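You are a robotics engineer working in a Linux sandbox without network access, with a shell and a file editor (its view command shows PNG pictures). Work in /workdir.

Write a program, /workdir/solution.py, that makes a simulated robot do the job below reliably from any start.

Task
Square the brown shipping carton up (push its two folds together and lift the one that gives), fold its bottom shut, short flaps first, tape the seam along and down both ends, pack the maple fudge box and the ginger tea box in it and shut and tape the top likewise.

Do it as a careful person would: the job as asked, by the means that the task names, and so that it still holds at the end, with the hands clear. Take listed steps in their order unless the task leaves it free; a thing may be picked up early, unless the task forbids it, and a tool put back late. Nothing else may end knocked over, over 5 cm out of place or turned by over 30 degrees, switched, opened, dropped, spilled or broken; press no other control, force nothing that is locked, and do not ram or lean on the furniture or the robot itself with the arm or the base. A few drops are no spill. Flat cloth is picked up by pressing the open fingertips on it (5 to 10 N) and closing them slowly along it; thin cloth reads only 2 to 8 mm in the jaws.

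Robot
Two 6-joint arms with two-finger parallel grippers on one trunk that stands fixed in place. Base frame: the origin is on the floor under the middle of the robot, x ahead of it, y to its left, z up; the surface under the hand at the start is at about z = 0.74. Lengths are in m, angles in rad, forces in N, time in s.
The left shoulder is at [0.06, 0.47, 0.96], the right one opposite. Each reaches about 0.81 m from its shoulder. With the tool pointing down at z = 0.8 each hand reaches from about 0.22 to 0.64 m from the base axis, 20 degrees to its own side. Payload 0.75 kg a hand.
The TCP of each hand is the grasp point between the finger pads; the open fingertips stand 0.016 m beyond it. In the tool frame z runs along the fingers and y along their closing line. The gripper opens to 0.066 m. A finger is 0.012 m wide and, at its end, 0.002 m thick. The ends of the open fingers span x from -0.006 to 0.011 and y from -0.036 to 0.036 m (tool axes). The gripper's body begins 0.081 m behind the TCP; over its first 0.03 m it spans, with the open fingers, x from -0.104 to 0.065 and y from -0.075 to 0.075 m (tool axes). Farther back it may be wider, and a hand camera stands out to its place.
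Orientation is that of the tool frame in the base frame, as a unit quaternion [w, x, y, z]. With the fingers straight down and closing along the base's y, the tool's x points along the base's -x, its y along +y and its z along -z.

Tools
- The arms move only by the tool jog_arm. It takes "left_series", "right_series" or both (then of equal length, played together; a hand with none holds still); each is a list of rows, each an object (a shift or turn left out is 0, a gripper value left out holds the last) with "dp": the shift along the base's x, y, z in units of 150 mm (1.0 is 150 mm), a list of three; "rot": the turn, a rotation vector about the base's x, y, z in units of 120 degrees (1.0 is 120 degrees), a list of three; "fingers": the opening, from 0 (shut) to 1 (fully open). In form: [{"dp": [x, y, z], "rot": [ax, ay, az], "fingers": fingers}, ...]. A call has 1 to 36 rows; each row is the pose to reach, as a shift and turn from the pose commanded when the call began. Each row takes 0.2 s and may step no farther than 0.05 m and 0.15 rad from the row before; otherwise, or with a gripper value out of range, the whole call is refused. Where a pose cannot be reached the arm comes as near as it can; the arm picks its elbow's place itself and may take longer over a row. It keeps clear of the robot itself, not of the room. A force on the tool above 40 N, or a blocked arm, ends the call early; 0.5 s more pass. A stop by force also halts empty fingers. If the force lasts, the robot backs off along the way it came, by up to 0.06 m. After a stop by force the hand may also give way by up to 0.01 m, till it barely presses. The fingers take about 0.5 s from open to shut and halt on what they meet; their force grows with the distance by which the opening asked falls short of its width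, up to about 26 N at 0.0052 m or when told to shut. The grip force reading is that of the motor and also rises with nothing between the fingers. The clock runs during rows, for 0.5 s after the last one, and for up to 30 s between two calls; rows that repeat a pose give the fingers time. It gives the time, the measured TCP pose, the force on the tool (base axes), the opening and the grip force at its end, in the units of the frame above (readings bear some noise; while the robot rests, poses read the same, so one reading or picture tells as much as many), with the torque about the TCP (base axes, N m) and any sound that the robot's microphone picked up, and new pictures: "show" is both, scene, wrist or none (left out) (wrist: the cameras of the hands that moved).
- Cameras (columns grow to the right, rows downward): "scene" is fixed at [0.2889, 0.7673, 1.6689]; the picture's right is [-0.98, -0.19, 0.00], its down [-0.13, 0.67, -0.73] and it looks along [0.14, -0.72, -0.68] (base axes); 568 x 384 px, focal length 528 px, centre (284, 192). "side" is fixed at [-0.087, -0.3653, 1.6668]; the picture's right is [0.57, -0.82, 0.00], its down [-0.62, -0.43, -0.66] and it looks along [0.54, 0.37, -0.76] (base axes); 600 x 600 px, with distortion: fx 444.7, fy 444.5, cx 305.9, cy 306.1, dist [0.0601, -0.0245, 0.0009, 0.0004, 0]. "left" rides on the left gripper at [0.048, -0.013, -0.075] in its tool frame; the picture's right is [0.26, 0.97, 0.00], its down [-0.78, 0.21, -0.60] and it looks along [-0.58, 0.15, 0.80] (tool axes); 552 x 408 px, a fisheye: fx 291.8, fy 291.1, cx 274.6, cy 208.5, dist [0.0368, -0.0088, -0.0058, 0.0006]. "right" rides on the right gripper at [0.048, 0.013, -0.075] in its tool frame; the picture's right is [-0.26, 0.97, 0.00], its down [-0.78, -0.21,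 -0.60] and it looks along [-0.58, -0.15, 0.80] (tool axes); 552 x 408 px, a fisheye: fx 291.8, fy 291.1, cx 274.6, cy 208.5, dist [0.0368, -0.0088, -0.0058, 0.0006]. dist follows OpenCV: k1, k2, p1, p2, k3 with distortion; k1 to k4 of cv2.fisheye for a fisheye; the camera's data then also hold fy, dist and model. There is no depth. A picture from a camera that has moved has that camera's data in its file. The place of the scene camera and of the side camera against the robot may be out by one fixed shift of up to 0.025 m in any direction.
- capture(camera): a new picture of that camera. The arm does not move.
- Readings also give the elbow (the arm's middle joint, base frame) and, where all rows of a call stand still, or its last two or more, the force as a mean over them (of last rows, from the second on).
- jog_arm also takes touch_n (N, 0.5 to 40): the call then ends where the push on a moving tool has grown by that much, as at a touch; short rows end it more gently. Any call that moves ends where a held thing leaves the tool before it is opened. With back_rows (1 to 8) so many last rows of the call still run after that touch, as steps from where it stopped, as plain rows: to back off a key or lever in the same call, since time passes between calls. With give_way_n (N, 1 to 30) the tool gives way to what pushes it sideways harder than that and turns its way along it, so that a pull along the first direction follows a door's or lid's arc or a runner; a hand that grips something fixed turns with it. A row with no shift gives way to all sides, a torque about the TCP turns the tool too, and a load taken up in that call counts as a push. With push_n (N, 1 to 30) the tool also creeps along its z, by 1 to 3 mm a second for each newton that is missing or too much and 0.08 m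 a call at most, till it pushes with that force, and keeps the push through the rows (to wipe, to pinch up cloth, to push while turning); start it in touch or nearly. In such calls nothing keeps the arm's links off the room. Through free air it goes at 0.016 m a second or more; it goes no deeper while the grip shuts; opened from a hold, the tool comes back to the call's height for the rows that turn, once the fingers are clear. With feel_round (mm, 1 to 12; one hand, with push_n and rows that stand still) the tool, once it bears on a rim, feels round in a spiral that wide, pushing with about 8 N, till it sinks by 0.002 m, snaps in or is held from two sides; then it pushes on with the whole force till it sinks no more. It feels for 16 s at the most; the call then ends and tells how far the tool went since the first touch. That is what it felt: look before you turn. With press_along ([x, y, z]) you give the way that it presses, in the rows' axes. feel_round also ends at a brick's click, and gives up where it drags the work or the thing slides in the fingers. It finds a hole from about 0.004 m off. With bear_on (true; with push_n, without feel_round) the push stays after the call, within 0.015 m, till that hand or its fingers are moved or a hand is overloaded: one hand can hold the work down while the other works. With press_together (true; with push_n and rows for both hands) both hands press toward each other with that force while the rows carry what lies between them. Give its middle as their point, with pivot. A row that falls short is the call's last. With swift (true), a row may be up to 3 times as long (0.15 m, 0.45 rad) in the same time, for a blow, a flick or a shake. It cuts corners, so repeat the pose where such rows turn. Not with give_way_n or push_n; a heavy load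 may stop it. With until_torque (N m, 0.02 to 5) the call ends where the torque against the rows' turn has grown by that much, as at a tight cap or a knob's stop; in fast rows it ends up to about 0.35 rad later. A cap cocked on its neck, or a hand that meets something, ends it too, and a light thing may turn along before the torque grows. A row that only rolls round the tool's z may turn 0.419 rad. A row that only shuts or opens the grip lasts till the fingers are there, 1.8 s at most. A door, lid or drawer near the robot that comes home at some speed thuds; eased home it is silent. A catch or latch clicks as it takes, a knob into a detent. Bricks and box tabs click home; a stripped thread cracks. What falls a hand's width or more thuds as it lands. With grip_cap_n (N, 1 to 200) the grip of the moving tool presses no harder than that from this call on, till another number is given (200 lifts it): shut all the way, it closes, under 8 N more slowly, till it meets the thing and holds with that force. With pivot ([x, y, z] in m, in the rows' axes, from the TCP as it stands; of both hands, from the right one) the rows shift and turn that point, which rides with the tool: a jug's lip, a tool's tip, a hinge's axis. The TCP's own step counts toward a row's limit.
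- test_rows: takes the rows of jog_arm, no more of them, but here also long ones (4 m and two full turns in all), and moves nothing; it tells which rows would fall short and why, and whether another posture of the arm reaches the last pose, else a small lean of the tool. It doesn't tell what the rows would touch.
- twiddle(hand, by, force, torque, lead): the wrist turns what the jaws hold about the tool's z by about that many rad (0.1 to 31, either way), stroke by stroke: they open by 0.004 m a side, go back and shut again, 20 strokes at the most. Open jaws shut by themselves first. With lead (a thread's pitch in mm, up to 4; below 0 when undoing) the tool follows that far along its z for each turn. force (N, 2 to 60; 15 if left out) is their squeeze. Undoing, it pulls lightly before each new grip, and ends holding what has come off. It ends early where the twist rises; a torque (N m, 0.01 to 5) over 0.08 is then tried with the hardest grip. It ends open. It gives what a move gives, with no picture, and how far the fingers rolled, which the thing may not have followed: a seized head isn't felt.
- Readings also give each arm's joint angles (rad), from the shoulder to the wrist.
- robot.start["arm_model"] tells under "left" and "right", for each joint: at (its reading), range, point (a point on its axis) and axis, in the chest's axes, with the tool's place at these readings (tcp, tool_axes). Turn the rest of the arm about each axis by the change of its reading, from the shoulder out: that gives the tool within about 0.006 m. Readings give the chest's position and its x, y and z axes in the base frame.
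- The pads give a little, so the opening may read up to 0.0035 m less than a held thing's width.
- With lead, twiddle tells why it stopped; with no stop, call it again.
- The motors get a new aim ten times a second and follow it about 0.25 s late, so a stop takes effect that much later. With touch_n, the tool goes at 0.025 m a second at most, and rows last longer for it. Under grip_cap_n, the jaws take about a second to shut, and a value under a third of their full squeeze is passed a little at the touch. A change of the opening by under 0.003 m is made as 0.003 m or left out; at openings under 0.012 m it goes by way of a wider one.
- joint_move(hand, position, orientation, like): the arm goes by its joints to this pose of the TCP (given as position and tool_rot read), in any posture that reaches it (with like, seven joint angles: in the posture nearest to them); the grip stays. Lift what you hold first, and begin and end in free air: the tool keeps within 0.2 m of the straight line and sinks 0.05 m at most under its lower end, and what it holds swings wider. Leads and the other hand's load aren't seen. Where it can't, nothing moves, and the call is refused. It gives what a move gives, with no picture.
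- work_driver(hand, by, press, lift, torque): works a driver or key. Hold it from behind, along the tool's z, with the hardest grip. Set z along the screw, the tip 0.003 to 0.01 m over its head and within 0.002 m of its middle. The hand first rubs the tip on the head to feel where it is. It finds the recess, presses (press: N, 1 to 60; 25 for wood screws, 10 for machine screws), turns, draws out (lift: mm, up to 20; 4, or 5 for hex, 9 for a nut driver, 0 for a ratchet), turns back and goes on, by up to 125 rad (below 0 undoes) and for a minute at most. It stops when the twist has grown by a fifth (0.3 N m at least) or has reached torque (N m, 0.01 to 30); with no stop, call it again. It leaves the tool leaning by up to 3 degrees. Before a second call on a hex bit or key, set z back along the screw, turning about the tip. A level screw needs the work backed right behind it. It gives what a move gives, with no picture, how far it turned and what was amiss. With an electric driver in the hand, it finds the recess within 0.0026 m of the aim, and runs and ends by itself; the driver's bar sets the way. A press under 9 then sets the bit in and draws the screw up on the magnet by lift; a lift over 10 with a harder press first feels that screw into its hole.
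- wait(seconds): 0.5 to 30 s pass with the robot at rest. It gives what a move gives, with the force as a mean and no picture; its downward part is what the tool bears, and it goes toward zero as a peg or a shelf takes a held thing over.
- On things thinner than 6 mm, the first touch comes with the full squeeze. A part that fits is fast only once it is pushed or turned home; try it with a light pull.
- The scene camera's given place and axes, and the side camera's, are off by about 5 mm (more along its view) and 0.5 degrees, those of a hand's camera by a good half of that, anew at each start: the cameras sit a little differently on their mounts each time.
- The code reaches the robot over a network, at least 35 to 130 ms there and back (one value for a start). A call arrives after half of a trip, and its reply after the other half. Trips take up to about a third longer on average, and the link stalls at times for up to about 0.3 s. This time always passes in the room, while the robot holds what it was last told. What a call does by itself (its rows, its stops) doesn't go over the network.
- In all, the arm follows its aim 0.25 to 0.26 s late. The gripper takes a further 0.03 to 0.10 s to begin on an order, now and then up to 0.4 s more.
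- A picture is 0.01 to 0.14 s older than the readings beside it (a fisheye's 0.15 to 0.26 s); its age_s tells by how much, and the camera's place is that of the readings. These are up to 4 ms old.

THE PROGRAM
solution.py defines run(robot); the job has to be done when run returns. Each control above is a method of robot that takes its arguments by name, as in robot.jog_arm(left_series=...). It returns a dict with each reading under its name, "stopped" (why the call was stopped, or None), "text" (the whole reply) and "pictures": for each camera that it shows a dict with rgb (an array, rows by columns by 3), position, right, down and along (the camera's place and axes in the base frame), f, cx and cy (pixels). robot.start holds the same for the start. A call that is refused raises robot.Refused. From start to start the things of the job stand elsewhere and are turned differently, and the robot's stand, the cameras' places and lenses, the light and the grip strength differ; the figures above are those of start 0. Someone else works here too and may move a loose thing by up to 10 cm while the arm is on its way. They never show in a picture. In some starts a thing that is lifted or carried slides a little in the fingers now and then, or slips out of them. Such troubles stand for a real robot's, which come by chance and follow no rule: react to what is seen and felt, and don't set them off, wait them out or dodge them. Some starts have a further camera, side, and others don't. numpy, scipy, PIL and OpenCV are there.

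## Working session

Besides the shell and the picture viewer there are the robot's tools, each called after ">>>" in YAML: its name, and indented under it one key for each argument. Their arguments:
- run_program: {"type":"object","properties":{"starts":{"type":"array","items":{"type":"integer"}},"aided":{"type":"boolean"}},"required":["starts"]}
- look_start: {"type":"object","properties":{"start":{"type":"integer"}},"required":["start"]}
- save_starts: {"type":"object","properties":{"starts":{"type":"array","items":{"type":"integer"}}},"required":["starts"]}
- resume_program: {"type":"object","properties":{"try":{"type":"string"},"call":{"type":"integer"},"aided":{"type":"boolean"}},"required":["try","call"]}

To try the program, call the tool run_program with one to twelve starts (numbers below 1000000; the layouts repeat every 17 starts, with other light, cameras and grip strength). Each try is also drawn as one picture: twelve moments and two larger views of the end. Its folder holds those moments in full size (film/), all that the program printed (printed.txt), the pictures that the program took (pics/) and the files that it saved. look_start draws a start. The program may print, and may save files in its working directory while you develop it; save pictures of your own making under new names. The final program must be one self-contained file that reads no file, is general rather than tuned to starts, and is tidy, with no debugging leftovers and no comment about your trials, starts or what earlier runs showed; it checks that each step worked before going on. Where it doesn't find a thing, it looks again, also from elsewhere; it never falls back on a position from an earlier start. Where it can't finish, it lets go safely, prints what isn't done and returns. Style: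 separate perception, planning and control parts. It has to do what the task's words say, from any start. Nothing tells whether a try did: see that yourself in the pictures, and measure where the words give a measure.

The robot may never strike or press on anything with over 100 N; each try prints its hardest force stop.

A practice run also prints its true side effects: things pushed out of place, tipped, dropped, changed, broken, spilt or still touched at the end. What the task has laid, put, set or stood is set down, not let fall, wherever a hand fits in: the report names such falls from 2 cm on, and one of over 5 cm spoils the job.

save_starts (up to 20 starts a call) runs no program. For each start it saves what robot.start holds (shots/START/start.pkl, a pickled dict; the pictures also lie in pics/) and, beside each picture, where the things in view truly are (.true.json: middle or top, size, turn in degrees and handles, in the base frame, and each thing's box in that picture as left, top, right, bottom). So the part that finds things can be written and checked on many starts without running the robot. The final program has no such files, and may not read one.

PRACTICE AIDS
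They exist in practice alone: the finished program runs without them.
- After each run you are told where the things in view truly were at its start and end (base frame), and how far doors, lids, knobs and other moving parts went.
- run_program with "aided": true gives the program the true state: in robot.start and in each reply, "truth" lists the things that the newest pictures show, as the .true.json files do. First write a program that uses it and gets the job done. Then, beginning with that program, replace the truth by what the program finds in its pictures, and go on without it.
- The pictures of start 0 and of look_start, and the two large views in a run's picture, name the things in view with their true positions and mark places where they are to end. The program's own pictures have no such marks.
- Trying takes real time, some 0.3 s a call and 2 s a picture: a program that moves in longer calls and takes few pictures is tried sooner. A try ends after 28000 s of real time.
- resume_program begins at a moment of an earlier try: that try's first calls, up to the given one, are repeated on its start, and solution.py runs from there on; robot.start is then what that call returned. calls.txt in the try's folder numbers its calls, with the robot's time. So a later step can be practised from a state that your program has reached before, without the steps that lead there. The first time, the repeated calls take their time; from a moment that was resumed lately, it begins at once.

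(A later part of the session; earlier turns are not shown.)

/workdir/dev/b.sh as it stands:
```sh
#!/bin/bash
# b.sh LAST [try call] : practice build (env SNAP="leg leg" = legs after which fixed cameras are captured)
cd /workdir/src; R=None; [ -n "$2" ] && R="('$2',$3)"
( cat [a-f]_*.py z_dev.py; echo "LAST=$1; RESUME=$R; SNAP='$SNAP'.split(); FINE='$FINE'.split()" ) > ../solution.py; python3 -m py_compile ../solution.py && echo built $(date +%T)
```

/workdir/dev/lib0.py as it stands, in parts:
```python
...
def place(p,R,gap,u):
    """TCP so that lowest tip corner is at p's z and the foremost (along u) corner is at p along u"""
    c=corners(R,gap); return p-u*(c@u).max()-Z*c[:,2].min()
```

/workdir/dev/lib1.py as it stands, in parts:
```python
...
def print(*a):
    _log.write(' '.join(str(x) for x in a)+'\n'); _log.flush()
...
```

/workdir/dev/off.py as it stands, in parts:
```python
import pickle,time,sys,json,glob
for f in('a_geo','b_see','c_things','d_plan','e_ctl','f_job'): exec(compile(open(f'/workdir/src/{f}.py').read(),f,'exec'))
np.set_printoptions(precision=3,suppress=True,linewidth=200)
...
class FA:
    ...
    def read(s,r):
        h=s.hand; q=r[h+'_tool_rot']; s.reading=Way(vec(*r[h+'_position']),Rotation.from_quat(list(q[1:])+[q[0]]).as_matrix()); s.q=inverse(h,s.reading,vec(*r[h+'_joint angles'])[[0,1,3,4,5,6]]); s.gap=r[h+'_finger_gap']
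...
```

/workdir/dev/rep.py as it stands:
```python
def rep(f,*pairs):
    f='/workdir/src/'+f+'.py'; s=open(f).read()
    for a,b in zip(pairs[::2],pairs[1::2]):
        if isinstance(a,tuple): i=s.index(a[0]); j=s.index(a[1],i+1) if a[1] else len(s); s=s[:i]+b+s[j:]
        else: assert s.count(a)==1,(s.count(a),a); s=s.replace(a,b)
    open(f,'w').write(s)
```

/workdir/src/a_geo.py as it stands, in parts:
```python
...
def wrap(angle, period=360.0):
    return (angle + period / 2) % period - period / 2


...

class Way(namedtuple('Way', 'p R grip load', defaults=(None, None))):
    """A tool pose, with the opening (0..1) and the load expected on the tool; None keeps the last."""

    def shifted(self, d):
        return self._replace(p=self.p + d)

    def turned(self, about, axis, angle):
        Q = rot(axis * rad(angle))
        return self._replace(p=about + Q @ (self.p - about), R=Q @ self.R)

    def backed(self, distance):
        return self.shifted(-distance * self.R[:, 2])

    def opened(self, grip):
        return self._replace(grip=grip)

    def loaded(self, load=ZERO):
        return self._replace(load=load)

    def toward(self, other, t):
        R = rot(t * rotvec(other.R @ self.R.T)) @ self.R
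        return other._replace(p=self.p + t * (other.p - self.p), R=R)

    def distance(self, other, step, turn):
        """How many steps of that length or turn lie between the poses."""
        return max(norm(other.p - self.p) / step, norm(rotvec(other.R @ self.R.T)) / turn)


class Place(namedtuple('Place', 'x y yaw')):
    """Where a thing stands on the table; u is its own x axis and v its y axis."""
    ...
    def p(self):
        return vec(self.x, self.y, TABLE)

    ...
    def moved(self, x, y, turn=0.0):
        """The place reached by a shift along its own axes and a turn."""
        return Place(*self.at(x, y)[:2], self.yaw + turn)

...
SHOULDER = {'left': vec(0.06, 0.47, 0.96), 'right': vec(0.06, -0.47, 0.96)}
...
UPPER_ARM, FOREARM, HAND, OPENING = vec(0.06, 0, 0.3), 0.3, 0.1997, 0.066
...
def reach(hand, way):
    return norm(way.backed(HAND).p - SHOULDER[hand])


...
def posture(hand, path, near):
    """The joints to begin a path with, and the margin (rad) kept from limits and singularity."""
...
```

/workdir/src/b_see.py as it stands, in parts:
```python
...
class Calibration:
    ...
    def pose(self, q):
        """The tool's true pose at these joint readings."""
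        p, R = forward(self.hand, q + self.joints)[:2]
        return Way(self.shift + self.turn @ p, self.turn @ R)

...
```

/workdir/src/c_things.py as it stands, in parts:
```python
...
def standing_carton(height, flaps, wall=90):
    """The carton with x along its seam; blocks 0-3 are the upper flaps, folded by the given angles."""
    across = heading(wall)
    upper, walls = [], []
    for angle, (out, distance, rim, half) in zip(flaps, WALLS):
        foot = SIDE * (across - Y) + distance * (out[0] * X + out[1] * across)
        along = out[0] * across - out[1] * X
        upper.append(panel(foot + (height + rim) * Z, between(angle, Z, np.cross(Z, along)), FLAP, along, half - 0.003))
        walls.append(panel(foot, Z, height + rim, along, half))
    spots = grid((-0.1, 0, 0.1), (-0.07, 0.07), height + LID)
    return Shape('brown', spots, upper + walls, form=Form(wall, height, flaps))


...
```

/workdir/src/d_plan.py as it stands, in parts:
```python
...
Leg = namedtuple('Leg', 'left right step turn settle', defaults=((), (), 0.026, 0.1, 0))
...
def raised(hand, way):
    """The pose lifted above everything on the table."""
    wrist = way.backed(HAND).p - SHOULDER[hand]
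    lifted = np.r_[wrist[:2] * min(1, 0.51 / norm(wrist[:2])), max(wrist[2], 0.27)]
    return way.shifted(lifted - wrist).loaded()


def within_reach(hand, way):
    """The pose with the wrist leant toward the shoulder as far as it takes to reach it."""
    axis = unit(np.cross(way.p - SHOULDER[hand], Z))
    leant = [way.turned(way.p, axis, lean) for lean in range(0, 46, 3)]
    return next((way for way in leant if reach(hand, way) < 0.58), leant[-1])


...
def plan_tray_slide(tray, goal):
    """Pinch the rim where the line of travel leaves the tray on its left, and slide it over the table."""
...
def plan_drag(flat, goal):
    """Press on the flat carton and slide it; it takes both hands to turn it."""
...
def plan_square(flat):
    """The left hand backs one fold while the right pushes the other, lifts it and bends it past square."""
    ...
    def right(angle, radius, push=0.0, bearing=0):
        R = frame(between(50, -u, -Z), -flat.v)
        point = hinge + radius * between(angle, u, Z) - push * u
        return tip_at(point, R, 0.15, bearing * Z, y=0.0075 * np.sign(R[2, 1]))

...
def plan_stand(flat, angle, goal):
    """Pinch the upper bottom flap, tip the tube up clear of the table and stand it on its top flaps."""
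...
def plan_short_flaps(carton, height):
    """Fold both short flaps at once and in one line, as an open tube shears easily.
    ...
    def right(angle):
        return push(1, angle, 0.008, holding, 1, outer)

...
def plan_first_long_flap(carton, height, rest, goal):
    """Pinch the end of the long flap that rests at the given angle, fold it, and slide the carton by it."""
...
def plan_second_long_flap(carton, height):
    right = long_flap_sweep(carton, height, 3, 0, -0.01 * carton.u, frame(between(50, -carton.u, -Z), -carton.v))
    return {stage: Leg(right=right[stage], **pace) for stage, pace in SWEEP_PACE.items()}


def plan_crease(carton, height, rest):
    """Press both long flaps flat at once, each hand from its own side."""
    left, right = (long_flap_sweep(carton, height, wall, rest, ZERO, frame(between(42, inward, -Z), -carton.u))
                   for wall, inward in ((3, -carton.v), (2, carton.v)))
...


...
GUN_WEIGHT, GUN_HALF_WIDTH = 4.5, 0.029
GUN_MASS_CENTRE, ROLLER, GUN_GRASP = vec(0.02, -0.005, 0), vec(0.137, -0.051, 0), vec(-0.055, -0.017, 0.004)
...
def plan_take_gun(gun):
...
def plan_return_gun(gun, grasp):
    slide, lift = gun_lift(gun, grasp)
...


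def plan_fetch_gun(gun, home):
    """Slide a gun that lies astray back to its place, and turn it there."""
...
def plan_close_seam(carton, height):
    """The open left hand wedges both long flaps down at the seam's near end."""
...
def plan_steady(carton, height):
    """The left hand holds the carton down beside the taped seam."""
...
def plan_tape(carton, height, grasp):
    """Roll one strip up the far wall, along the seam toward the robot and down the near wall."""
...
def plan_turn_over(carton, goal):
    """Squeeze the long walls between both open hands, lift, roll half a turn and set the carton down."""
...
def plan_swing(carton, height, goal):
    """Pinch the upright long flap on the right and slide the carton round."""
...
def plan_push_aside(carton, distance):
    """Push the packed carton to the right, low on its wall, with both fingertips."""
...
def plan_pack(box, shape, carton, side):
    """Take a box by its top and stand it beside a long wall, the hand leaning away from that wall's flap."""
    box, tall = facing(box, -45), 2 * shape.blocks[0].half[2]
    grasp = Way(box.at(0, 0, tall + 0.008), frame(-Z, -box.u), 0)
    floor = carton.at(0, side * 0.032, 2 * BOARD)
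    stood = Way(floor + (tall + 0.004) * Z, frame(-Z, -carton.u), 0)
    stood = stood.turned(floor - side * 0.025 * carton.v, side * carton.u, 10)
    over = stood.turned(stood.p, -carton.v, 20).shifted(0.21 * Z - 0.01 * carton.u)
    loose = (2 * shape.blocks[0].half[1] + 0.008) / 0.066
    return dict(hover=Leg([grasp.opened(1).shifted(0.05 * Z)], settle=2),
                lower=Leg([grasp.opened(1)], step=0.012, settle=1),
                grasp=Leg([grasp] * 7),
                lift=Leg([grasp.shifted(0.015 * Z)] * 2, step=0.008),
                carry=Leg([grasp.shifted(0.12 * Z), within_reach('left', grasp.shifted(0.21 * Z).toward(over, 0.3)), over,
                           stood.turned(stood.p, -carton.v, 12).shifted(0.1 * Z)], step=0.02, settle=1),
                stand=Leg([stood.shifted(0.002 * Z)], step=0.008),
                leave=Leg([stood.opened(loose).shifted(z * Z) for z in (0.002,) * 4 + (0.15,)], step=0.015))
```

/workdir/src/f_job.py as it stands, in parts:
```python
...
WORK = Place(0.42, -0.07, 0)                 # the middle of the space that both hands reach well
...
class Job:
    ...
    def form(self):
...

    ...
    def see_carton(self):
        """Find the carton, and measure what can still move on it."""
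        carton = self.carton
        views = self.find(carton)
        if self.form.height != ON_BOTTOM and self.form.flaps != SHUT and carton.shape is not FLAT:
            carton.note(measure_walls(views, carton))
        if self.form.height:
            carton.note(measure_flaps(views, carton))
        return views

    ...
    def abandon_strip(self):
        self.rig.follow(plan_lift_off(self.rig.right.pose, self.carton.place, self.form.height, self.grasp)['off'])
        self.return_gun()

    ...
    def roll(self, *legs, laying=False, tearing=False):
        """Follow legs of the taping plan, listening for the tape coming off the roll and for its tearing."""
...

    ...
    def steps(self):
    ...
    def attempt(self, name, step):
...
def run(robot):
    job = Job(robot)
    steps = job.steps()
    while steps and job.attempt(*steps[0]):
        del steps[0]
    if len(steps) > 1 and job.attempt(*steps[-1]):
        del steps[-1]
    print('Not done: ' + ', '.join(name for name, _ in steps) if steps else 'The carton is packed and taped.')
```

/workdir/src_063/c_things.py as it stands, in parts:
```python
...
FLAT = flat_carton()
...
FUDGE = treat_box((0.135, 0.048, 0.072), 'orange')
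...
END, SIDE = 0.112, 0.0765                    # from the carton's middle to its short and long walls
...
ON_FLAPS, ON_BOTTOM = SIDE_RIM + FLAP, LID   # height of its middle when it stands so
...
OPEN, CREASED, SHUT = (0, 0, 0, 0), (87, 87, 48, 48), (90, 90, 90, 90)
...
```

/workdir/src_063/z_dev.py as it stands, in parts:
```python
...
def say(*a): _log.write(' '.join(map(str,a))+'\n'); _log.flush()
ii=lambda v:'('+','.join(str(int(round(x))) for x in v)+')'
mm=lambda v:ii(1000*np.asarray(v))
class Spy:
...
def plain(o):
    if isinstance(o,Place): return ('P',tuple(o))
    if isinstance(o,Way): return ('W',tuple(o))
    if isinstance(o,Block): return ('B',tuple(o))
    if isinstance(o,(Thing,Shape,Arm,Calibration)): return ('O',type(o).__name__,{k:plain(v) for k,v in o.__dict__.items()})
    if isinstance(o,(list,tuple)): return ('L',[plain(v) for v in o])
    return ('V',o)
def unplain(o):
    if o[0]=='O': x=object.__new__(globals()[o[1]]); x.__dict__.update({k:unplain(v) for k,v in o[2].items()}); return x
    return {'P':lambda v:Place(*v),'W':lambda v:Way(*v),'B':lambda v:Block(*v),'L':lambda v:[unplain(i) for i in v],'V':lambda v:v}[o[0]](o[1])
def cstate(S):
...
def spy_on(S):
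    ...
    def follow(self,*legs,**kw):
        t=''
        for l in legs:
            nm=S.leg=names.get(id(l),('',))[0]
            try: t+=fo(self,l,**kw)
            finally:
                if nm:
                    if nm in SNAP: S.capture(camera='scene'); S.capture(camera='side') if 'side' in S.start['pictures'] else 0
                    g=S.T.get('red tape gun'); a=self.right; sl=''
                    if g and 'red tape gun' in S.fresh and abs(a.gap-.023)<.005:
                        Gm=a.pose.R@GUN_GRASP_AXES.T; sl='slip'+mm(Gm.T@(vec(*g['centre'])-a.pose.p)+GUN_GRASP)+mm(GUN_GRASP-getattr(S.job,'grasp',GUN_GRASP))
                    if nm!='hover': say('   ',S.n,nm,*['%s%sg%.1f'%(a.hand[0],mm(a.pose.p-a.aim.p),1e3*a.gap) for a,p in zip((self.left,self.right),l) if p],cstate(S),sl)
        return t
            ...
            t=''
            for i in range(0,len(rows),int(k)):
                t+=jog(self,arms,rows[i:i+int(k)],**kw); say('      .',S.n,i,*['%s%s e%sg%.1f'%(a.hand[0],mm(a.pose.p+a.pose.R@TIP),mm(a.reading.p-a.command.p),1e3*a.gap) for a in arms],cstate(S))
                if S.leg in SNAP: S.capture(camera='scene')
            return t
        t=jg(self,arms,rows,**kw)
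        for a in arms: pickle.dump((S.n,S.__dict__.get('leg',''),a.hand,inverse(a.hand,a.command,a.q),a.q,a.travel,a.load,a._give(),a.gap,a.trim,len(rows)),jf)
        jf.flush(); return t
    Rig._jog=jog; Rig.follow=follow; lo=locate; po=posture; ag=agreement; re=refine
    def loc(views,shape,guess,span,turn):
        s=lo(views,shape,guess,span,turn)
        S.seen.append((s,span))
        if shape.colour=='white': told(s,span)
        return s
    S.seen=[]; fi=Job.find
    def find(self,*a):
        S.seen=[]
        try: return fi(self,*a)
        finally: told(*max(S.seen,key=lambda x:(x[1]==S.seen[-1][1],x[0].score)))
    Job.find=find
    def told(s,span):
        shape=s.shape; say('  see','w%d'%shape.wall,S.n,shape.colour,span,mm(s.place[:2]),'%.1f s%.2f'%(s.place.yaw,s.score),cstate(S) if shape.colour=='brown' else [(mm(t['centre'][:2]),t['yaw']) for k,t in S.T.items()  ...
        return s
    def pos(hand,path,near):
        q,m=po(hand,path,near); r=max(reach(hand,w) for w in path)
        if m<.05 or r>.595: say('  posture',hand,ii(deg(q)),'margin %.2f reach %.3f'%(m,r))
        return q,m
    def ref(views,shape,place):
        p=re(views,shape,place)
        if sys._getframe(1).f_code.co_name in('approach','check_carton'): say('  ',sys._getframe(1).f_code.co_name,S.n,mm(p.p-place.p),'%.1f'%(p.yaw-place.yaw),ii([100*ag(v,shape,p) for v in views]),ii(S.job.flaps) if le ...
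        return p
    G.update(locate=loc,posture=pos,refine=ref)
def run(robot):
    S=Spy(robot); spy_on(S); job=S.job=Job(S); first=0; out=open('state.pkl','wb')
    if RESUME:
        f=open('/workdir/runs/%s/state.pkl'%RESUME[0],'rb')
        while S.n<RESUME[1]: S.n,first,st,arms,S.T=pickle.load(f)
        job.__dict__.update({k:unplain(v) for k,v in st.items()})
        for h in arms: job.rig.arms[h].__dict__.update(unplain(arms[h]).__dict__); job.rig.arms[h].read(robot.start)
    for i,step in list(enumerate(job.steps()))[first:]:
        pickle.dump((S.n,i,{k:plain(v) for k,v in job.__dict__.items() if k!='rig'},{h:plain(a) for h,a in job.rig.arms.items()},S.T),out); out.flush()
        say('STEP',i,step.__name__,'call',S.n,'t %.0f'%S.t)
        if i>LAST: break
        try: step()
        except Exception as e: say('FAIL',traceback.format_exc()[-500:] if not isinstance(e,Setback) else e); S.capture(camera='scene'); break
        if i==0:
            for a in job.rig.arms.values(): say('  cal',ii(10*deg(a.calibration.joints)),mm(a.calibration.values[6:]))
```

```bash
cd /workdir/dev; python3 - <<'E'
from rep import rep
rep('f_job',"""        self.rig.follow(plan_lift_off(self.rig.right.pose, self.carton.place, self.form.height, self.grasp)['off'])
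""","""        pose = self.rig.right.pose
        if pose.p[1] > self.carton.place.y - 0.15:
            self.rig.follow(Leg(right=[pose.shifted(0.09 * Z).loaded(-GUN_WEIGHT * Z)], step=0.012))
            self.roll('leave', tearing=True)
""","""    if len(steps) > 1 and job.attempt(*steps[-1]):
        del steps[-1]
""","",
"if self.form.height != ON_BOTTOM and self.form.flaps != SHUT and carton.shape is not FLAT:","if carton.shape is not FLAT and self.form.height != ON_BOTTOM and self.form.flaps[0] < 80:")
rep('c_things',"defaults=(None, None))","defaults=(None, (0, 0, 0, 0)))","foot = SIDE * (across - Y) + distance * (out[0] * X + out[1] * across)","foot = distance * (out[0] * X + out[1] * across)")
rep('z_dev',"    if isinstance(o,Block): return ('B',tuple(o))\n","    if isinstance(o,Block): return ('B',tuple(o))\n    if isinstance(o,Form): return ('F',tuple(o))\n    for k in('FLAT','TRAY','FUDGE','TEA','GUN','LEAFLET'):\n        if o is globals()[k]: return ('G',k)\n",
"'L':lambda v:","'F':lambda v:Form(*v),'G':lambda v:globals()[v],'L':lambda v:",
"ag=agreement; re=refine","ag=agreement; rf=refine","p=re(views","p=rf(views",
"told(*max(S.seen,key=lambda x:(x[1]==S.seen[-1][1],x[0].score)))","S.seen and told(*max(S.seen,key=lambda x:x[0].score))",
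"'w%d'%shape.wall","'w%d'%shape.form.wall if shape.form else ''",
("        if sys._getframe(1).f_code.co_name in(","        return p\n"),"""        if sys._getframe(1).f_code.co_name=='still_there': say('   approach',S.n,mm(p.p-place.p)[:-3]+')','%.1f'%(p.yaw-place.yaw),ii([100*ag(v,shape,p) for v in views]))
""",
"    G.update(locate","""    def meas(f):
        def g(views,seen):
            s=f(views,seen); say('   meas',mm(s.place[:2]),'%.1f s%.2f w%d'%(s.place.yaw,s.score,s.shape.form.wall),ii(s.shape.form.flaps[2:])); return s
        return g
    tc=tape_cover
    def tcov(*a): r=tc(*a); say('   cover %.2f'%r); return r
    def prn(t): say('SETBACK',S.n,t); S.capture(camera='scene')
    G.update(measure_walls=meas(measure_walls),measure_flaps=meas(measure_flaps),tape_cover=tcov,print=prn)
    G.update(locate""",
"for i,step in list(","for i,(name,step) in list(","step.__name__","name",
("        try: step()","        if i==0"),"""        try:
            if not job.attempt(name,step): say('FAIL'); break
        except Exception as e: say('FAIL',traceback.format_exc()[-700:]); S.capture(camera='scene'); break
""","'t %.0f'%S.t)","'t %.0f cpu %.0f'%(S.t,time.process_time()))",
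"if g and 'red tape gun' in S.fresh and abs(a.gap-.023)<.005:","if g and 'red tape gun' in S.fresh and 'right' in S.job.put_down and a.gap>.018:")
s=open('../src/z_dev.py').read(); open('../src/z_dev.py','w').write(s+"    say('END t %.0f'%S.t)\n")
E
sed -i 's/echo "LAST=\$1;/echo "ATTEMPTS=${ATT:-3}; LAST=$1;/' b.sh
cat > k5.py <<'E'
exec(open('off.py').read())
def chk(nm,plan,*later):
    for h in SHOULDER:
        if getattr(plan['hover'],h):
            path=[w for p in(plan,*later) for l in p.values() for w in getattr(l,h)]; path=[raised(h,path[0])]+path
            q,m=posture(h,path,np.zeros(6)); m2=posture(h,path+[raised(h,path[-1])],q)[1]; r=max(reach(h,w) for w in path)
            if min(m,m2)<.1 or r>.59: print(nm,h[0],ii(deg(q)),'m %.2f %.2f r %.3f'%(m,m2,r))
if __name__=='__main__':
  for x,y in((.39,-.175),(.43,-.175),(.43,-.015),(.39,-.04)):
    chk(f'sq{x,y}',plan_square(Place(x,y,-90))); chk(f'st{x,y}',plan_stand(Place(x,y,-90),90,Place(min(x,.41),-.06,-90))); chk('drag',plan_drag(Place(x,y,-70),Place(x,y,-90)))
  for x in(.40,.435):
    st=Place(x,-.075,-4); pk=WORK.moved(-.02,.09,-90)
    for H,c in((ON_FLAPS,Place(min(x,.42),-.055,-90)),(ON_BOTTOM,pk)):
        k=f'{x},{H:.2f}'; chk('short'+k,plan_short_flaps(c,H)); chk('first'+k,plan_first_long_flap(c,H,0,st)); chk('second'+k,plan_second_long_flap(c,H)); chk('crease'+k,plan_crease(st,H,40)); chk('wedge',plan_close_seam(st,H)); chk('steady',plan_steady(st,H))
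        for g in(Place(.34,-.45,0),Place(.51,-.55,-24),Place(.51,-.42,4),Place(.48,-.62,10),Place(.33,-.62,10)): chk(f'gun{k}{g[:]}',plan_take_gun(g),plan_tape(st,H,GUN_GRASP),plan_return_gun(g,GUN_GRASP))
    chk('turn',plan_turn_over(st,st)); chk('swing',plan_swing(st,ON_BOTTOM,pk)); chk('aside',plan_push_aside(st,.11))
  for b in(Place(.52,.4,40),Place(.4,.5,-130)):
    for s in(1,-1): chk('pack',plan_pack(b,FUDGE,pk,s))
  for g in(Place(.677,-.337,103),Place(.55,-.3,-170),Place(.4,-.7,-90),Place(.3,-.4,60)): chk(f'fetch{g[:]}',plan_fetch_gun(g,Place(.45,-.5,0)))
  for t in(Place(.582,.15,64),Place(.68,.1,20),Place(.335,.209,8),Place(.49,.07,-76),Place(.55,.14,31),Place(.515,.125,-48),Place(.58,.07,0)):
    g=Place(.46,.39,t.yaw); chk(f'tray{t[:]}',plan_tray_slide(t,g)); chk(f'trayback{t[:]}',plan_tray_slide(g,t))
E
python3 k5.py
```

```text
gun0.4,0.13(0.34, -0.45, 0) r (1,-25,120,0,85,1) m 0.09 0.09 r 0.513
gun0.4,0.13(0.51, -0.55, -24) r (-11,8,86,0,86,13) m 0.09 0.09 r 0.513
gun0.4,0.13(0.51, -0.42, 4) r (4,7,86,0,86,0) m 0.09 0.09 r 0.513
gun0.4,0.13(0.48, -0.62, 10) r (-26,10,83,0,87,-36) m 0.09 0.09 r 0.513
gun0.4,0.13(0.33, -0.62, 10) r (-39,-14,111,0,83,-49) m 0.09 0.09 r 0.513
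second0.4,0.05 r (39,33,47,31,75,37) m 0.29 0.29 r 0.594
gun0.4,0.05(0.34, -0.45, 0) r (1,-25,120,0,85,1) m 0.07 0.07 r 0.490
gun0.4,0.05(0.51, -0.55, -24) r (-11,8,86,0,86,13) m 0.07 0.07 r 0.490
gun0.4,0.05(0.51, -0.42, 4) r (4,7,86,0,86,0) m 0.07 0.07 r 0.490
gun0.4,0.05(0.48, -0.62, 10) r (-26,10,83,0,87,-36) m 0.07 0.07 r 0.490
gun0.4,0.05(0.33, -0.62, 10) r (-39,-14,111,0,83,-49) m 0.07 0.07 r 0.490
swing r (44,21,67,0,92,48) m 0.40 0.40 r 0.592
second0.435,0.13 r (31,33,47,34,79,31) m 0.45 0.45 r 0.592
second0.435,0.05 r (39,33,47,31,75,37) m 0.29 0.29 r 0.594
swing r (41,27,57,0,96,45) m 0.40 0.40 r 0.592
pack l (9,21,66,0,92,49) m 0.36 0.36 r 0.594
pack l (9,21,66,0,92,49) m 0.22 0.21 r 0.612
pack l (-5,-3,99,0,84,-135) m 0.36 0.36 r 0.594
pack l (-5,-3,99,0,84,-135) m 0.22 0.21 r 0.612
fetch(0.55, -0.3, -170) r (20,33,47,0,100,-170) m -1.00 -1.00 r 0.580
```

```bash
cd /workdir/dev; python3 - <<'E'
from rep import rep
rep('d_plan',"home._replace(yaw=gun.yaw + wrap(home.yaw - gun.yaw))\n","home._replace(yaw=gun.yaw + np.clip(wrap(home.yaw - gun.yaw), -125, 125))\n")
E
cat > k6.py <<'E'
exec(open('off.py').read())
pk=WORK.moved(-.02,.09,-90)
for s in(1,-1): print([(n,[ '%.3f'%reach('left',w) for w in l.left]) for n,l in plan_pack(Place(.52,.4,40),FUDGE,pk,s).items() if n in('carry','stand','leave')])
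E
python3 k6.py; python3 k5.py | grep fetch
```

```text
[('carry', ['0.499', '0.514', '0.558', '0.545']), ('stand', ['0.558']), ('leave', ['0.558', '0.558', '0.558', '0.558', '0.594'])]
[('carry', ['0.499', '0.514', '0.578', '0.565']), ('stand', ['0.578']), ('leave', ['0.578', '0.578', '0.578', '0.578', '0.612'])]
```

```bash
cd /workdir/dev; python3 - <<'E'
from rep import rep
rep('d_plan',"leave=Leg([stood.opened(loose).shifted(z * Z) for z in (0.002,) * 4 + (0.15,)], step=0.015))","leave=Leg([released] * 4 + [within_reach('left', released.shifted(0.135 * Z))], step=0.015))",
"    loose = (2 * shape.blocks[0].half[1] + 0.008) / 0.066\n","    released = stood.shifted(0.002 * Z).opened((2 * shape.blocks[0].half[1] + 0.008) / OPENING)\n")
E
SNAP="near_wall" ./b.sh 99
```

```text
built 21:10:54
```

>>> run_program:
  starts: [0,1,3,5,6,10]
  aided: true

```text
start 0: the program ran to its end; ended at 596 s after 332 calls; force stops 0; side effects: parcel tray was pushed out of place; picture: runs/065_start0/film.png
truly, at the start (base frame, m): brown shipping carton middle [0.501, -0.223, 0.742], turned -74.0 degrees; maple fudge box middle [0.574, 0.091, 0.78], turned -149.0 degrees; brown shipping carton inside top [0.458, -0.235, 0.818], turned -74.0 degrees; ginger tea box middle [0.514, 0.192, 0.779], turned -149.0 degrees; brown shipping carton left bottom flap middle [0.41, -0.212, 0.748], turned to 0.0 degrees (shut 90.0, open 0.0); brown shipping carton front bottom flap middle [0.416, -0.247, 0.742], turned to 0.0 degrees (shut 90.0, open 0.0); brown shipping carton back bottom flap middle [0.457, -0.391, 0.751], turned to 0.0 degrees (shut 90.0, open 0.0); brown shipping carton left wall middle [0.492, -0.189, 0.748], turned to 2.0 degrees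 (shut 90.0, open 0.0); brown shipping carton back wall middle [0.542, -0.367, 0.751], turned to 178.0 degrees (shut 90.0, open 0.0); brown shipping carton left top flap middle [0.574, -0.166, 0.748], turned to 0.0 degrees (shut 90.0, open 0.0); brown shipping carton front top flap middle [0.587, -0.199, 0.742], turned to 0.0 degrees (shut 90.0, open 0.0); brown shipping carton back top flap middle [0.628, -0.343, 0.751], turned to 0.0 degrees (shut 90.0, open 0.0); red tape gun middle [0.493, -0.568, 0.769], turned -5.0 degrees
truly, at the end (base frame, m): brown shipping carton middle [0.419, -0.136, 0.866], turned -6.0 degrees; maple fudge box middle [0.493, 0.331, 0.78], turned -150.0 degrees; brown shipping carton inside top [0.426, -0.06, 0.911], turned -6.0 degrees; ginger tea box middle [0.435, 0.432, 0.779], turned -150.0 degrees; brown shipping carton left bottom flap middle [0.355, -0.054, 0.913], turned to 90.0 degrees (shut 90.0, open 0.0); brown shipping carton front bottom flap middle [0.422, -0.098, 0.917], turned to 90.2 degrees (shut 90.0, open 0.0); brown shipping carton back bottom flap middle [0.435, -0.022, 0.917], turned to 90.3 degrees (shut 90.0, open 0.0); brown shipping carton left wall middle [0.317, -0.049, 0.866], turned to 88.0 degrees (shut 90.0, open 0.0); brown shipping carton right bottom flap middle [0.502, -0.066, 0.913], turned to 90.0 degrees (shut 90.0, open 0.0); brown shipping carton back wall middle [0.439, 0.016, 0.866], turned to 92.0 degrees (shut 90.0, open 0.0); brown shipping carton left top flap middle [0.317, -0.049, 0.782], turned to -0.0 degrees (shut 90.0, open 0.0); brown shipping carton right wall middle [0.54, -0.071, 0.866], turned to 88.0 degrees (shut 90.0, open 0.0); brown shipping carton back top flap middle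 [0.439, 0.016, 0.778], turned to 1.4 degrees (shut 90.0, open 0.0); brown shipping carton front top flap middle [0.419, -0.136, 0.778], turned to -0.1 degrees (shut 90.0, open 0.0)
truly, parts that move: brown shipping carton left bottom flap turns from 90 (shut) to 0 (open) degrees: 0 at the start, 0 to 100.2 on the way, 90 at the end; brown shipping carton front bottom flap turns from 90 (shut) to 0 (open) degrees: 0 at the start, 0 to 90.3 on the way, 90.2 at the end; brown shipping carton back bottom flap turns from 90 (shut) to 0 (open) degrees: 0 at the start, -4.4 to 90.3 on the way, 90.3 at the end; brown shipping carton left wall turns from 90 (shut) to 0 (open) degrees: 2 at the start, 2 to 135 on the way, 88 at the end; brown shipping carton back wall turns from 90 (shut) to 0 (open) degrees: 178 at the start, 45 to 178 on the way, 92 at the end; brown shipping carton left top flap turns from 90 (shut) to 0 (open) degrees: 0 at the start, 0 to 0 on the way, -0 at the end; brown shipping carton front top flap turns from 90 (shut) to 0 (open) degrees: 0 at the start, -0.2 to 7.5 on the way, -0.1 at the end; brown shipping carton back top flap turns from 90 (shut) to 0 (open) degrees: 0 at the start, -2 to 4.9 on the way, 1.4 at the end

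start 1: the program ran to its end; ended at 602 s after 342 calls; force stops 0; side effects: parcel tray was pushed out of place; picture: runs/065_start1/film.png
truly, at the start (base frame, m): brown shipping carton middle [0.511, -0.21, 0.742], turned -94.0 degrees; maple fudge box middle [0.469, 0.084, 0.78], turned 132.0 degrees; brown shipping carton inside top [0.466, -0.206, 0.818], turned -94.0 degrees; ginger tea box middle [0.556, 0.162, 0.779], turned 132.0 degrees; brown shipping carton front bottom flap middle [0.422, -0.203, 0.742], turned to 0.0 degrees (shut 90.0, open 0.0); brown shipping carton left bottom flap middle [0.429, -0.168, 0.748], turned to 0.0 degrees (shut 90.0, open 0.0); brown shipping carton back bottom flap middle [0.411, -0.352, 0.751], turned to 0.0 degrees (shut 90.0, open 0.0); brown shipping carton left wall middle [0.514, -0.175, 0.748], turned to 2.0 degrees (shut 90.0, open 0.0); brown shipping carton back wall middle [0.499, -0.359, 0.751], turned to 178.0 degrees (shut 90.0, open 0.0); brown shipping carton right bottom flap middle [0.412, -0.388, 0.744], turned to -0.0 degrees (shut 90.0, open 0.0); brown shipping carton right wall middle [0.496, -0.394, 0.744], turned to 2.0 degrees (shut 90.0, open 0.0); brown shipping carton left top flap middle [0.598, -0.181, 0.748], turned to 0.0 degrees (shut 90.0, open 0.0); brown shipping carton front top flap middle [0.599, -0.217, 0.742], turned to 0.0 degrees (shut 90.0, open 0.0); brown shipping carton back top flap middle [0.588, -0.366, 0.751], turned to 0.0 degrees (shut 90.0, open 0.0); brown shipping carton right top flap middle [0.581, -0.401, 0.744], turned to -0.0 degrees (shut 90.0, open 0.0); treat tray middle [0.515, 0.125, 0.745], turned 132.0 degrees
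truly, at the end (base frame, m): brown shipping carton middle [0.417, -0.134, 0.866], turned -4.0 degrees; maple fudge box middle [0.412, 0.345, 0.78], turned 131.0 degrees; brown shipping carton inside top [0.423, -0.058, 0.911], turned -4.0 degrees; ginger tea box middle [0.5, 0.422, 0.779], turned 131.0 degrees; brown shipping carton left bottom flap middle [0.352, -0.053, 0.913], turned to 90.0 degrees (shut 90.0, open 0.0); brown shipping carton back bottom flap middle [0.431, -0.019, 0.917], turned to 90.3 degrees (shut 90.0, open 0.0); brown shipping carton front bottom flap middle [0.42, -0.096, 0.917], turned to 90.2 degrees (shut 90.0, open 0.0); brown shipping carton left wall middle [0.314, -0.049, 0.866], turned to 87.9 degrees (shut 90.0, open 0.0); brown shipping carton back wall middle [0.434, 0.019, 0.866], turned to 92.1 degrees (shut 90.0, open 0.0); brown shipping carton right bottom flap middle [0.499, -0.062, 0.913], turned to 90.0 degrees (shut 90.0, open 0.0); brown shipping carton left top flap middle [0.314, -0.049, 0.782], turned to 0.0 degrees (shut 90.0, open 0.0); brown shipping carton right wall middle [0.537, -0.066, 0.866], turned to 87.9 degrees (shut 90.0, open 0.0); brown shipping carton back top flap middle [0.434, 0.018, 0.778], turned to 1.6 degrees (shut 90.0, open 0.0); brown shipping carton front top flap middle [0.417, -0.134, 0.778], turned to 0.4 degrees (shut 90.0, open 0.0); brown shipping carton right top flap middle [0.537, -0.067, 0.782], turned to -0.0 degrees (shut 90.0, open 0.0)
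truly, parts that move: brown shipping carton front bottom flap turns from 90 (shut) to 0 (open) degrees: 0 at the start, 0 to 90.3 on the way, 90.2 at the end; brown shipping carton left bottom flap turns from 90 (shut) to 0 (open) degrees: 0 at the start, 0 to 99.5 on the way, 90 at the end; brown shipping carton back bottom flap turns from 90 (shut) to 0 (open) degrees: 0 at the start, -4.1 to 90.4 on the way, 90.3 at the end; brown shipping carton left wall turns from 90 (shut) to 0 (open) degrees: 2 at the start, 2 to 135 on the way, 87.9 at the end; brown shipping carton back wall turns from 90 (shut) to 0 (open) degrees: 178 at the start, 45 to 178 on the way, 92.1 at the end; brown shipping carton right bottom flap turns from 90 (shut) to 0 (open) degrees: -0 at the start, -0 to 108.1 on the way, 90 at the end; brown shipping carton right wall turns from 90 (shut) to 0 (open) degrees: 2 at the start, 2 to 135 on the way, 87.9 at the end; brown shipping carton left top flap turns from 90 (shut) to 0 (open) degrees: 0 at the start, 0 to 0 on the way, 0 at the end

start 3: the program ran to its end; ended at 322 s after 191 calls; force stops 0; side effects: parcel tray was pushed out of place; picture: runs/065_start3/film.png
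truly, at the start (base frame, m): brown shipping carton middle [0.32, -0.175, 0.742], turned -90.0 degrees; maple fudge box middle [0.318, 0.099, 0.78], turned 122.0 degrees; brown shipping carton inside top [0.275, -0.175, 0.818], turned -90.0 degrees; ginger tea box middle [0.418, 0.161, 0.779], turned 122.0 degrees; treat tray middle [0.371, 0.132, 0.745], turned 122.0 degrees; brown shipping carton back top flap middle [0.409, -0.325, 0.751], turned to 0.0 degrees (shut 90.0, open 0.0); brown shipping carton back wall middle [0.32, -0.325, 0.751], turned to 178.0 degrees (shut 90.0, open 0.0); brown shipping carton front top flap middle [0.409, -0.175, 0.742], turned to 0.0 degrees (shut 90.0, open 0.0); brown shipping carton left top flap middle [0.405, -0.14, 0.748], turned to 0.0 degrees (shut 90.0, open 0.0); brown shipping carton left wall middle [0.32, -0.14, 0.748], turned to 2.0 degrees (shut 90.0, open 0.0); brown shipping carton right top flap middle [0.405, -0.36, 0.744], turned to -0.0 degrees (shut 90.0, open 0.0); brown shipping carton back bottom flap middle [0.231, -0.325, 0.751], turned to 0.0 degrees (shut 90.0, open 0.0); brown shipping carton front bottom flap middle [0.231, -0.175, 0.742], turned to 0.0 degrees (shut 90.0, open 0.0); brown shipping carton left bottom flap middle [0.235, -0.14, 0.748], turned to 0.0 degrees (shut 90.0, open 0.0); carton leaflet middle [0.66, -0.25, 0.873], turned -90.0 degrees; red tape gun middle [0.36, -0.57, 0.769], turned 0.0 degrees
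truly, at the end (base frame, m): brown shipping carton middle [0.385, 0.003, 0.866], turned -130.0 degrees; maple fudge box middle [0.409, 0.337, 0.78], turned 121.0 degrees; brown shipping carton inside top [0.443, -0.046, 0.911], turned -130.0 degrees; ginger tea box middle [0.509, 0.399, 0.779], turned 121.0 degrees; brown shipping carton back bottom flap middle [0.499, -0.1, 0.955], turned to -0.1 degrees (shut 90.0, open 0.0); brown shipping carton front bottom flap middle [0.385, 0.003, 0.955], turned to 0.4 degrees (shut 90.0, open 0.0); brown shipping carton right bottom flap middle [0.392, -0.11, 0.932], turned to 59.7 degrees (shut 90.0, open 0.0); brown shipping carton left bottom flap middle [0.493, 0.014, 0.936], turned to 54.2 degrees (shut 90.0, open 0.0); brown shipping carton back wall middle [0.499, -0.1, 0.866], turned to 92.3 degrees (shut 90.0, open 0.0); brown shipping carton left wall middle [0.514, 0.037, 0.866], turned to 87.7 degrees (shut 90.0, open 0.0); brown shipping carton right wall middle [0.37, -0.134, 0.866], turned to 87.7 degrees (shut 90.0, open 0.0); brown shipping carton front top flap middle [0.385, 0.003, 0.778], turned to 1.4 degrees (shut 90.0, open 0.0); brown shipping carton back top flap middle [0.496, -0.098, 0.778], turned to 4.7 degrees (shut 90.0, open 0.0); brown shipping carton left top flap middle [0.514, 0.038, 0.781], turned to -1.4 degrees (shut 90.0, open 0.0); brown shipping carton right top flap middle [0.37, -0.133, 0.781], turned to 1.4 degrees (shut 90.0, open 0.0); carton leaflet middle [0.66, -0.251, 0.873], turned -90.0 degrees
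truly, parts that move: brown shipping carton back top flap turns from 90 (shut) to 0 (open) degrees: 0 at the start, -0.4 to 16.5 on the way, 4.7 at the end; brown shipping carton back wall turns from 90 (shut) to 0 (open) degrees: 178 at the start, 45 to 178 on the way, 92.3 at the end; brown shipping carton front top flap turns from 90 (shut) to 0 (open) degrees: 0 at the start, 0 to 2.3 on the way, 1.4 at the end; brown shipping carton left top flap turns from 90 (shut) to 0 (open) degrees: 0 at the start, -7.4 to 0.3 on the way, -1.4 at the end; brown shipping carton left wall turns from 90 (shut) to 0 (open) degrees: 2 at the start, 2 to 135 on the way, 87.7 at the end; brown shipping carton right top flap turns from 90 (shut) to 0 (open) degrees: -0 at the start, -0 to 2.7 on the way, 1.4 at the end; brown shipping carton back bottom flap turns from 90 (shut) to 0 (open) degrees: 0 at the start, -5.8 to 0.4 on the way, -0.1 at the end; brown shipping carton front bottom flap turns from 90 (shut) to 0 (open) degrees: 0 at the start, 0 to 8.7 on the way, 0.4 at the end

start 5: the program ran to its end; ended at 598 s after 339 calls; force stops 0; side effects: parcel tray was pushed out of place; picture: runs/065_start5/film.png
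truly, at the start (base frame, m): brown shipping carton middle [0.472, -0.147, 0.742], turned -69.0 degrees; maple fudge box middle [0.526, 0.177, 0.78], turned 64.0 degrees; brown shipping carton inside top [0.431, -0.164, 0.818], turned -69.0 degrees; ginger tea box middle [0.631, 0.126, 0.779], turned 64.0 degrees; brown shipping carton front bottom flap middle [0.39, -0.18, 0.742], turned to 0.0 degrees (shut 90.0, open 0.0); brown shipping carton back bottom flap middle [0.444, -0.319, 0.751], turned to 0.0 degrees (shut 90.0, open 0.0); brown shipping carton left bottom flap middle [0.38, -0.145, 0.748], turned to 0.0 degrees (shut 90.0, open 0.0); brown shipping carton right bottom flap middle [0.461, -0.351, 0.744], turned to -0.0 degrees (shut 90.0, open 0.0); brown shipping carton back wall middle [0.527, -0.287, 0.751], turned to 178.0 degrees (shut 90.0, open 0.0); brown shipping carton left wall middle [0.46, -0.115, 0.748], turned to 2.0 degrees (shut 90.0, open 0.0); brown shipping carton right wall middle [0.54, -0.32, 0.744], turned to 2.0 degrees (shut 90.0, open 0.0); brown shipping carton front top flap middle [0.555, -0.115, 0.742], turned to 0.0 degrees (shut 90.0, open 0.0); brown shipping carton left top flap middle [0.539, -0.084, 0.748], turned to 0.0 degrees (shut 90.0, open 0.0); brown shipping carton back top flap middle [0.61, -0.255, 0.751], turned to 0.0 degrees (shut 90.0, open 0.0); brown shipping carton right top flap middle [0.619, -0.289, 0.744], turned to -0.0 degrees (shut 90.0, open 0.0); red tape gun middle [0.509, -0.546, 0.769], turned -24.0 degrees
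truly, at the end (base frame, m): brown shipping carton middle [0.423, -0.144, 0.866], turned -6.0 degrees; maple fudge box middle [0.417, 0.398, 0.78], turned 62.0 degrees; brown shipping carton inside top [0.43, -0.068, 0.911], turned -6.0 degrees; ginger tea box middle [0.52, 0.343, 0.779], turned 62.0 degrees; brown shipping carton left bottom flap middle [0.359, -0.062, 0.913], turned to 90.0 degrees (shut 90.0, open 0.0); brown shipping carton back bottom flap middle [0.44, -0.03, 0.917], turned to 90.3 degrees (shut 90.0, open 0.0); brown shipping carton front bottom flap middle [0.426, -0.106, 0.917], turned to 90.2 degrees (shut 90.0, open 0.0); brown shipping carton left wall middle [0.322, -0.057, 0.866], turned to 87.7 degrees (shut 90.0, open 0.0); brown shipping carton back wall middle [0.443, 0.008, 0.866], turned to 92.3 degrees (shut 90.0, open 0.0); brown shipping carton right bottom flap middle [0.506, -0.074, 0.913], turned to 90.0 degrees (shut 90.0, open 0.0); brown shipping carton left top flap middle [0.322, -0.057, 0.782], turned to 0.0 degrees (shut 90.0, open 0.0); brown shipping carton right wall middle [0.544, -0.079, 0.866], turned to 87.7 degrees (shut 90.0, open 0.0); brown shipping carton back top flap middle [0.443, 0.007, 0.778], turned to 1.8 degrees (shut 90.0, open 0.0); brown shipping carton front top flap middle [0.423, -0.144, 0.778], turned to 0.3 degrees (shut 90.0, open 0.0); brown shipping carton right top flap middle [0.544, -0.079, 0.782], turned to 0.0 degrees (shut 90.0, open 0.0)
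truly, parts that move: brown shipping carton front bottom flap turns from 90 (shut) to 0 (open) degrees: 0 at the start, 0 to 90.3 on the way, 90.2 at the end; brown shipping carton back bottom flap turns from 90 (shut) to 0 (open) degrees: 0 at the start, -5.7 to 90.3 on the way, 90.3 at the end; brown shipping carton left bottom flap turns from 90 (shut) to 0 (open) degrees: 0 at the start, 0 to 97.2 on the way, 90 at the end; brown shipping carton right bottom flap turns from 90 (shut) to 0 (open) degrees: -0 at the start, -0 to 106.1 on the way, 90 at the end; brown shipping carton back wall turns from 90 (shut) to 0 (open) degrees: 178 at the start, 45 to 178 on the way, 92.3 at the end; brown shipping carton left wall turns from 90 (shut) to 0 (open) degrees: 2 at the start, 2 to 135 on the way, 87.7 at the end; brown shipping carton right wall turns from 90 (shut) to 0 (open) degrees: 2 at the start, 2 to 135 on the way, 87.7 at the end; brown shipping carton front top flap turns from 90 (shut) to 0 (open) degrees: 0 at the start, 0 to 5.2 on the way, 0.3 at the end

start 6: the program ran to its end; ended at 411 s after 252 calls; force stops 0; side effects: parcel tray was pushed out of place; picture: runs/065_start6/film.png
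truly, at the start (base frame, m): brown shipping carton middle [0.309, -0.077, 0.742], turned -67.0 degrees; maple fudge box middle [0.327, 0.27, 0.78], turned 8.0 degrees; brown shipping carton inside top [0.268, -0.094, 0.818], turned -67.0 degrees; ginger tea box middle [0.343, 0.154, 0.779], turned 8.0 degrees; treat tray middle [0.335, 0.209, 0.745], turned 8.0 degrees; brown shipping carton left wall middle [0.295, -0.045, 0.748], turned to 2.0 degrees (shut 90.0, open 0.0); brown shipping carton back wall middle [0.368, -0.215, 0.751], turned to 178.0 degrees (shut 90.0, open 0.0); brown shipping carton left top flap middle [0.373, -0.011, 0.748], turned to 0.0 degrees (shut 90.0, open 0.0); brown shipping carton front top flap middle [0.39, -0.042, 0.742], turned to 0.0 degrees (shut 90.0, open 0.0); brown shipping carton left bottom flap middle [0.217, -0.078, 0.748], turned to 0.0 degrees (shut 90.0, open 0.0); brown shipping carton front bottom flap middle [0.227, -0.112, 0.742], turned to 0.0 degrees (shut 90.0, open 0.0); brown shipping carton back top flap middle [0.449, -0.18, 0.751], turned to 0.0 degrees (shut 90.0, open 0.0); brown shipping carton back bottom flap middle [0.286, -0.25, 0.751], turned to 0.0 degrees (shut 90.0, open 0.0); carton leaflet middle [0.681, -0.116, 0.873], turned -100.0 degrees; red tape gun middle [0.338, -0.449, 0.769], turned -1.0 degrees
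truly, at the end (base frame, m): brown shipping carton middle [0.407, -0.146, 0.866], turned -3.0 degrees; maple fudge box middle [0.458, 0.485, 0.78], turned 8.0 degrees; brown shipping carton inside top [0.412, -0.07, 0.911], turned -3.0 degrees; ginger tea box middle [0.472, 0.375, 0.779], turned 3.0 degrees; brown shipping carton front bottom flap middle [0.409, -0.116, 0.94], turned to 52.6 degrees (shut 90.0, open 0.0); brown shipping carton back bottom flap middle [0.419, -0.023, 0.94], turned to 52.7 degrees (shut 90.0, open 0.0); brown shipping carton back wall middle [0.421, 0.007, 0.866], turned to 92.0 degrees (shut 90.0, open 0.0); brown shipping carton left bottom flap middle [0.341, -0.067, 0.914], turned to 88.6 degrees (shut 90.0, open 0.0); brown shipping carton right bottom flap middle [0.488, -0.073, 0.914], turned to 88.6 degrees (shut 90.0, open 0.0); brown shipping carton left wall middle [0.302, -0.063, 0.866], turned to 88.0 degrees (shut 90.0, open 0.0); red tape gun middle [0.338, -0.449, 0.769], turned -1.0 degrees; brown shipping carton right wall middle [0.526, -0.076, 0.866], turned to 88.0 degrees (shut 90.0, open 0.0); brown shipping carton front top flap middle [0.407, -0.145, 0.778], turned to 1.2 degrees (shut 90.0, open 0.0); brown shipping carton back top flap middle [0.421, 0.007, 0.778], turned to 0.0 degrees (shut 90.0, open 0.0)
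truly, parts that move: brown shipping carton left wall turns from 90 (shut) to 0 (open) degrees: 2 at the start, 2 to 135 on the way, 88 at the end; brown shipping carton back wall turns from 90 (shut) to 0 (open) degrees: 178 at the start, 45 to 178 on the way, 92 at the end; brown shipping carton left top flap turns from 90 (shut) to 0 (open) degrees: 0 at the start, 0 to 0.3 on the way, 0.3 at the end; brown shipping carton front top flap turns from 90 (shut) to 0 (open) degrees: 0 at the start, 0 to 3.5 on the way, 1.2 at the end; brown shipping carton left bottom flap turns from 90 (shut) to 0 (open) degrees: 0 at the start, 0 to 98.4 on the way, 88.6 at the end; brown shipping carton front bottom flap turns from 90 (shut) to 0 (open) degrees: 0 at the start, 0 to 90.3 on the way, 52.6 at the end; brown shipping carton back top flap turns from 90 (shut) to 0 (open) degrees: 0 at the start, -0.9 to 3.6 on the way, 0 at the end; brown shipping carton back bottom flap turns from 90 (shut) to 0 (open) degrees: 0 at the start, -5.6 to 90.3 on the way, 52.7 at the end

start 10: the program ran to its end; ended at 624 s after 341 calls; force stops 0; side effects: parcel tray was pushed out of place; picture: runs/065_start10/film.png
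truly, at the start (base frame, m): brown shipping carton middle [0.43, -0.226, 0.742], turned -114.0 degrees; maple fudge box middle [0.549, 0.086, 0.78], turned -76.0 degrees; brown shipping carton inside top [0.389, -0.209, 0.818], turned -114.0 degrees; ginger tea box middle [0.435, 0.058, 0.779], turned -76.0 degrees; brown shipping carton back wall middle [0.37, -0.364, 0.751], turned to 178.0 degrees (shut 90.0, open 0.0); brown shipping carton back bottom flap middle [0.289, -0.328, 0.751], turned to 0.0 degrees (shut 90.0, open 0.0); brown shipping carton back top flap middle [0.452, -0.399, 0.751], turned to 0.0 degrees (shut 90.0, open 0.0); brown shipping carton left wall middle [0.444, -0.194, 0.748], turned to 2.0 degrees (shut 90.0, open 0.0); brown shipping carton front bottom flap middle [0.349, -0.191, 0.742], turned to 0.0 degrees (shut 90.0, open 0.0); brown shipping carton front top flap middle [0.511, -0.262, 0.742], turned to 0.0 degrees (shut 90.0, open 0.0); brown shipping carton left bottom flap middle [0.366, -0.16, 0.748], turned to 0.0 degrees (shut 90.0, open 0.0); brown shipping carton left top flap middle [0.522, -0.228, 0.748], turned to 0.0 degrees (shut 90.0, open 0.0); red tape gun middle [0.434, -0.577, 0.769], turned 4.0 degrees; carton leaflet middle [0.744, -0.366, 0.873], turned -92.0 degrees
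truly, at the end (base frame, m): brown shipping carton middle [0.412, -0.137, 0.866], turned -3.0 degrees; maple fudge box middle [0.522, 0.367, 0.78], turned -78.0 degrees; brown shipping carton inside top [0.416, -0.061, 0.911], turned -3.0 degrees; ginger tea box middle [0.407, 0.343, 0.779], turned -78.0 degrees; brown shipping carton left bottom flap middle [0.343, -0.057, 0.913], turned to 90.0 degrees (shut 90.0, open 0.0); brown shipping carton back bottom flap middle [0.418, -0.022, 0.917], turned to 90.3 degrees (shut 90.0, open 0.0); brown shipping carton front bottom flap middle [0.414, -0.099, 0.917], turned to 90.2 degrees (shut 90.0, open 0.0); brown shipping carton left wall middle [0.304, -0.055, 0.866], turned to 89.8 degrees (shut 90.0, open 0.0); brown shipping carton back wall middle [0.42, 0.016, 0.866], turned to 90.2 degrees (shut 90.0, open 0.0); brown shipping carton right bottom flap middle [0.49, -0.064, 0.913], turned to 90.0 degrees (shut 90.0, open 0.0); brown shipping carton left top flap middle [0.304, -0.055, 0.782], turned to -0.0 degrees (shut 90.0, open 0.0); brown shipping carton back top flap middle [0.42, 0.015, 0.778], turned to 1.6 degrees (shut 90.0, open 0.0); brown shipping carton front top flap middle [0.412, -0.138, 0.778], turned to -0.4 degrees (shut 90.0, open 0.0)
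truly, parts that move: brown shipping carton back wall turns from 90 (shut) to 0 (open) degrees: 178 at the start, 45 to 178 on the way, 90.2 at the end; brown shipping carton back bottom flap turns from 90 (shut) to 0 (open) degrees: 0 at the start, -5.2 to 90.3 on the way, 90.3 at the end; brown shipping carton back top flap turns from 90 (shut) to 0 (open) degrees: 0 at the start, -0.7 to 5.9 on the way, 1.6 at the end; brown shipping carton left wall turns from 90 (shut) to 0 (open) degrees: 2 at the start, 2 to 135 on the way, 89.8 at the end; brown shipping carton front bottom flap turns from 90 (shut) to 0 (open) degrees: 0 at the start, 0 to 90.3 on the way, 90.2 at the end; brown shipping carton front top flap turns from 90 (shut) to 0 (open) degrees: 0 at the start, -2.7 to 4.7 on the way, -0.4 at the end; brown shipping carton left bottom flap turns from 90 (shut) to 0 (open) degrees: 0 at the start, 0 to 100.3 on the way, 90 at the end; brown shipping carton left top flap turns from 90 (shut) to 0 (open) degrees: 0 at the start, 0 to 0 on the way, -0 at the end
```

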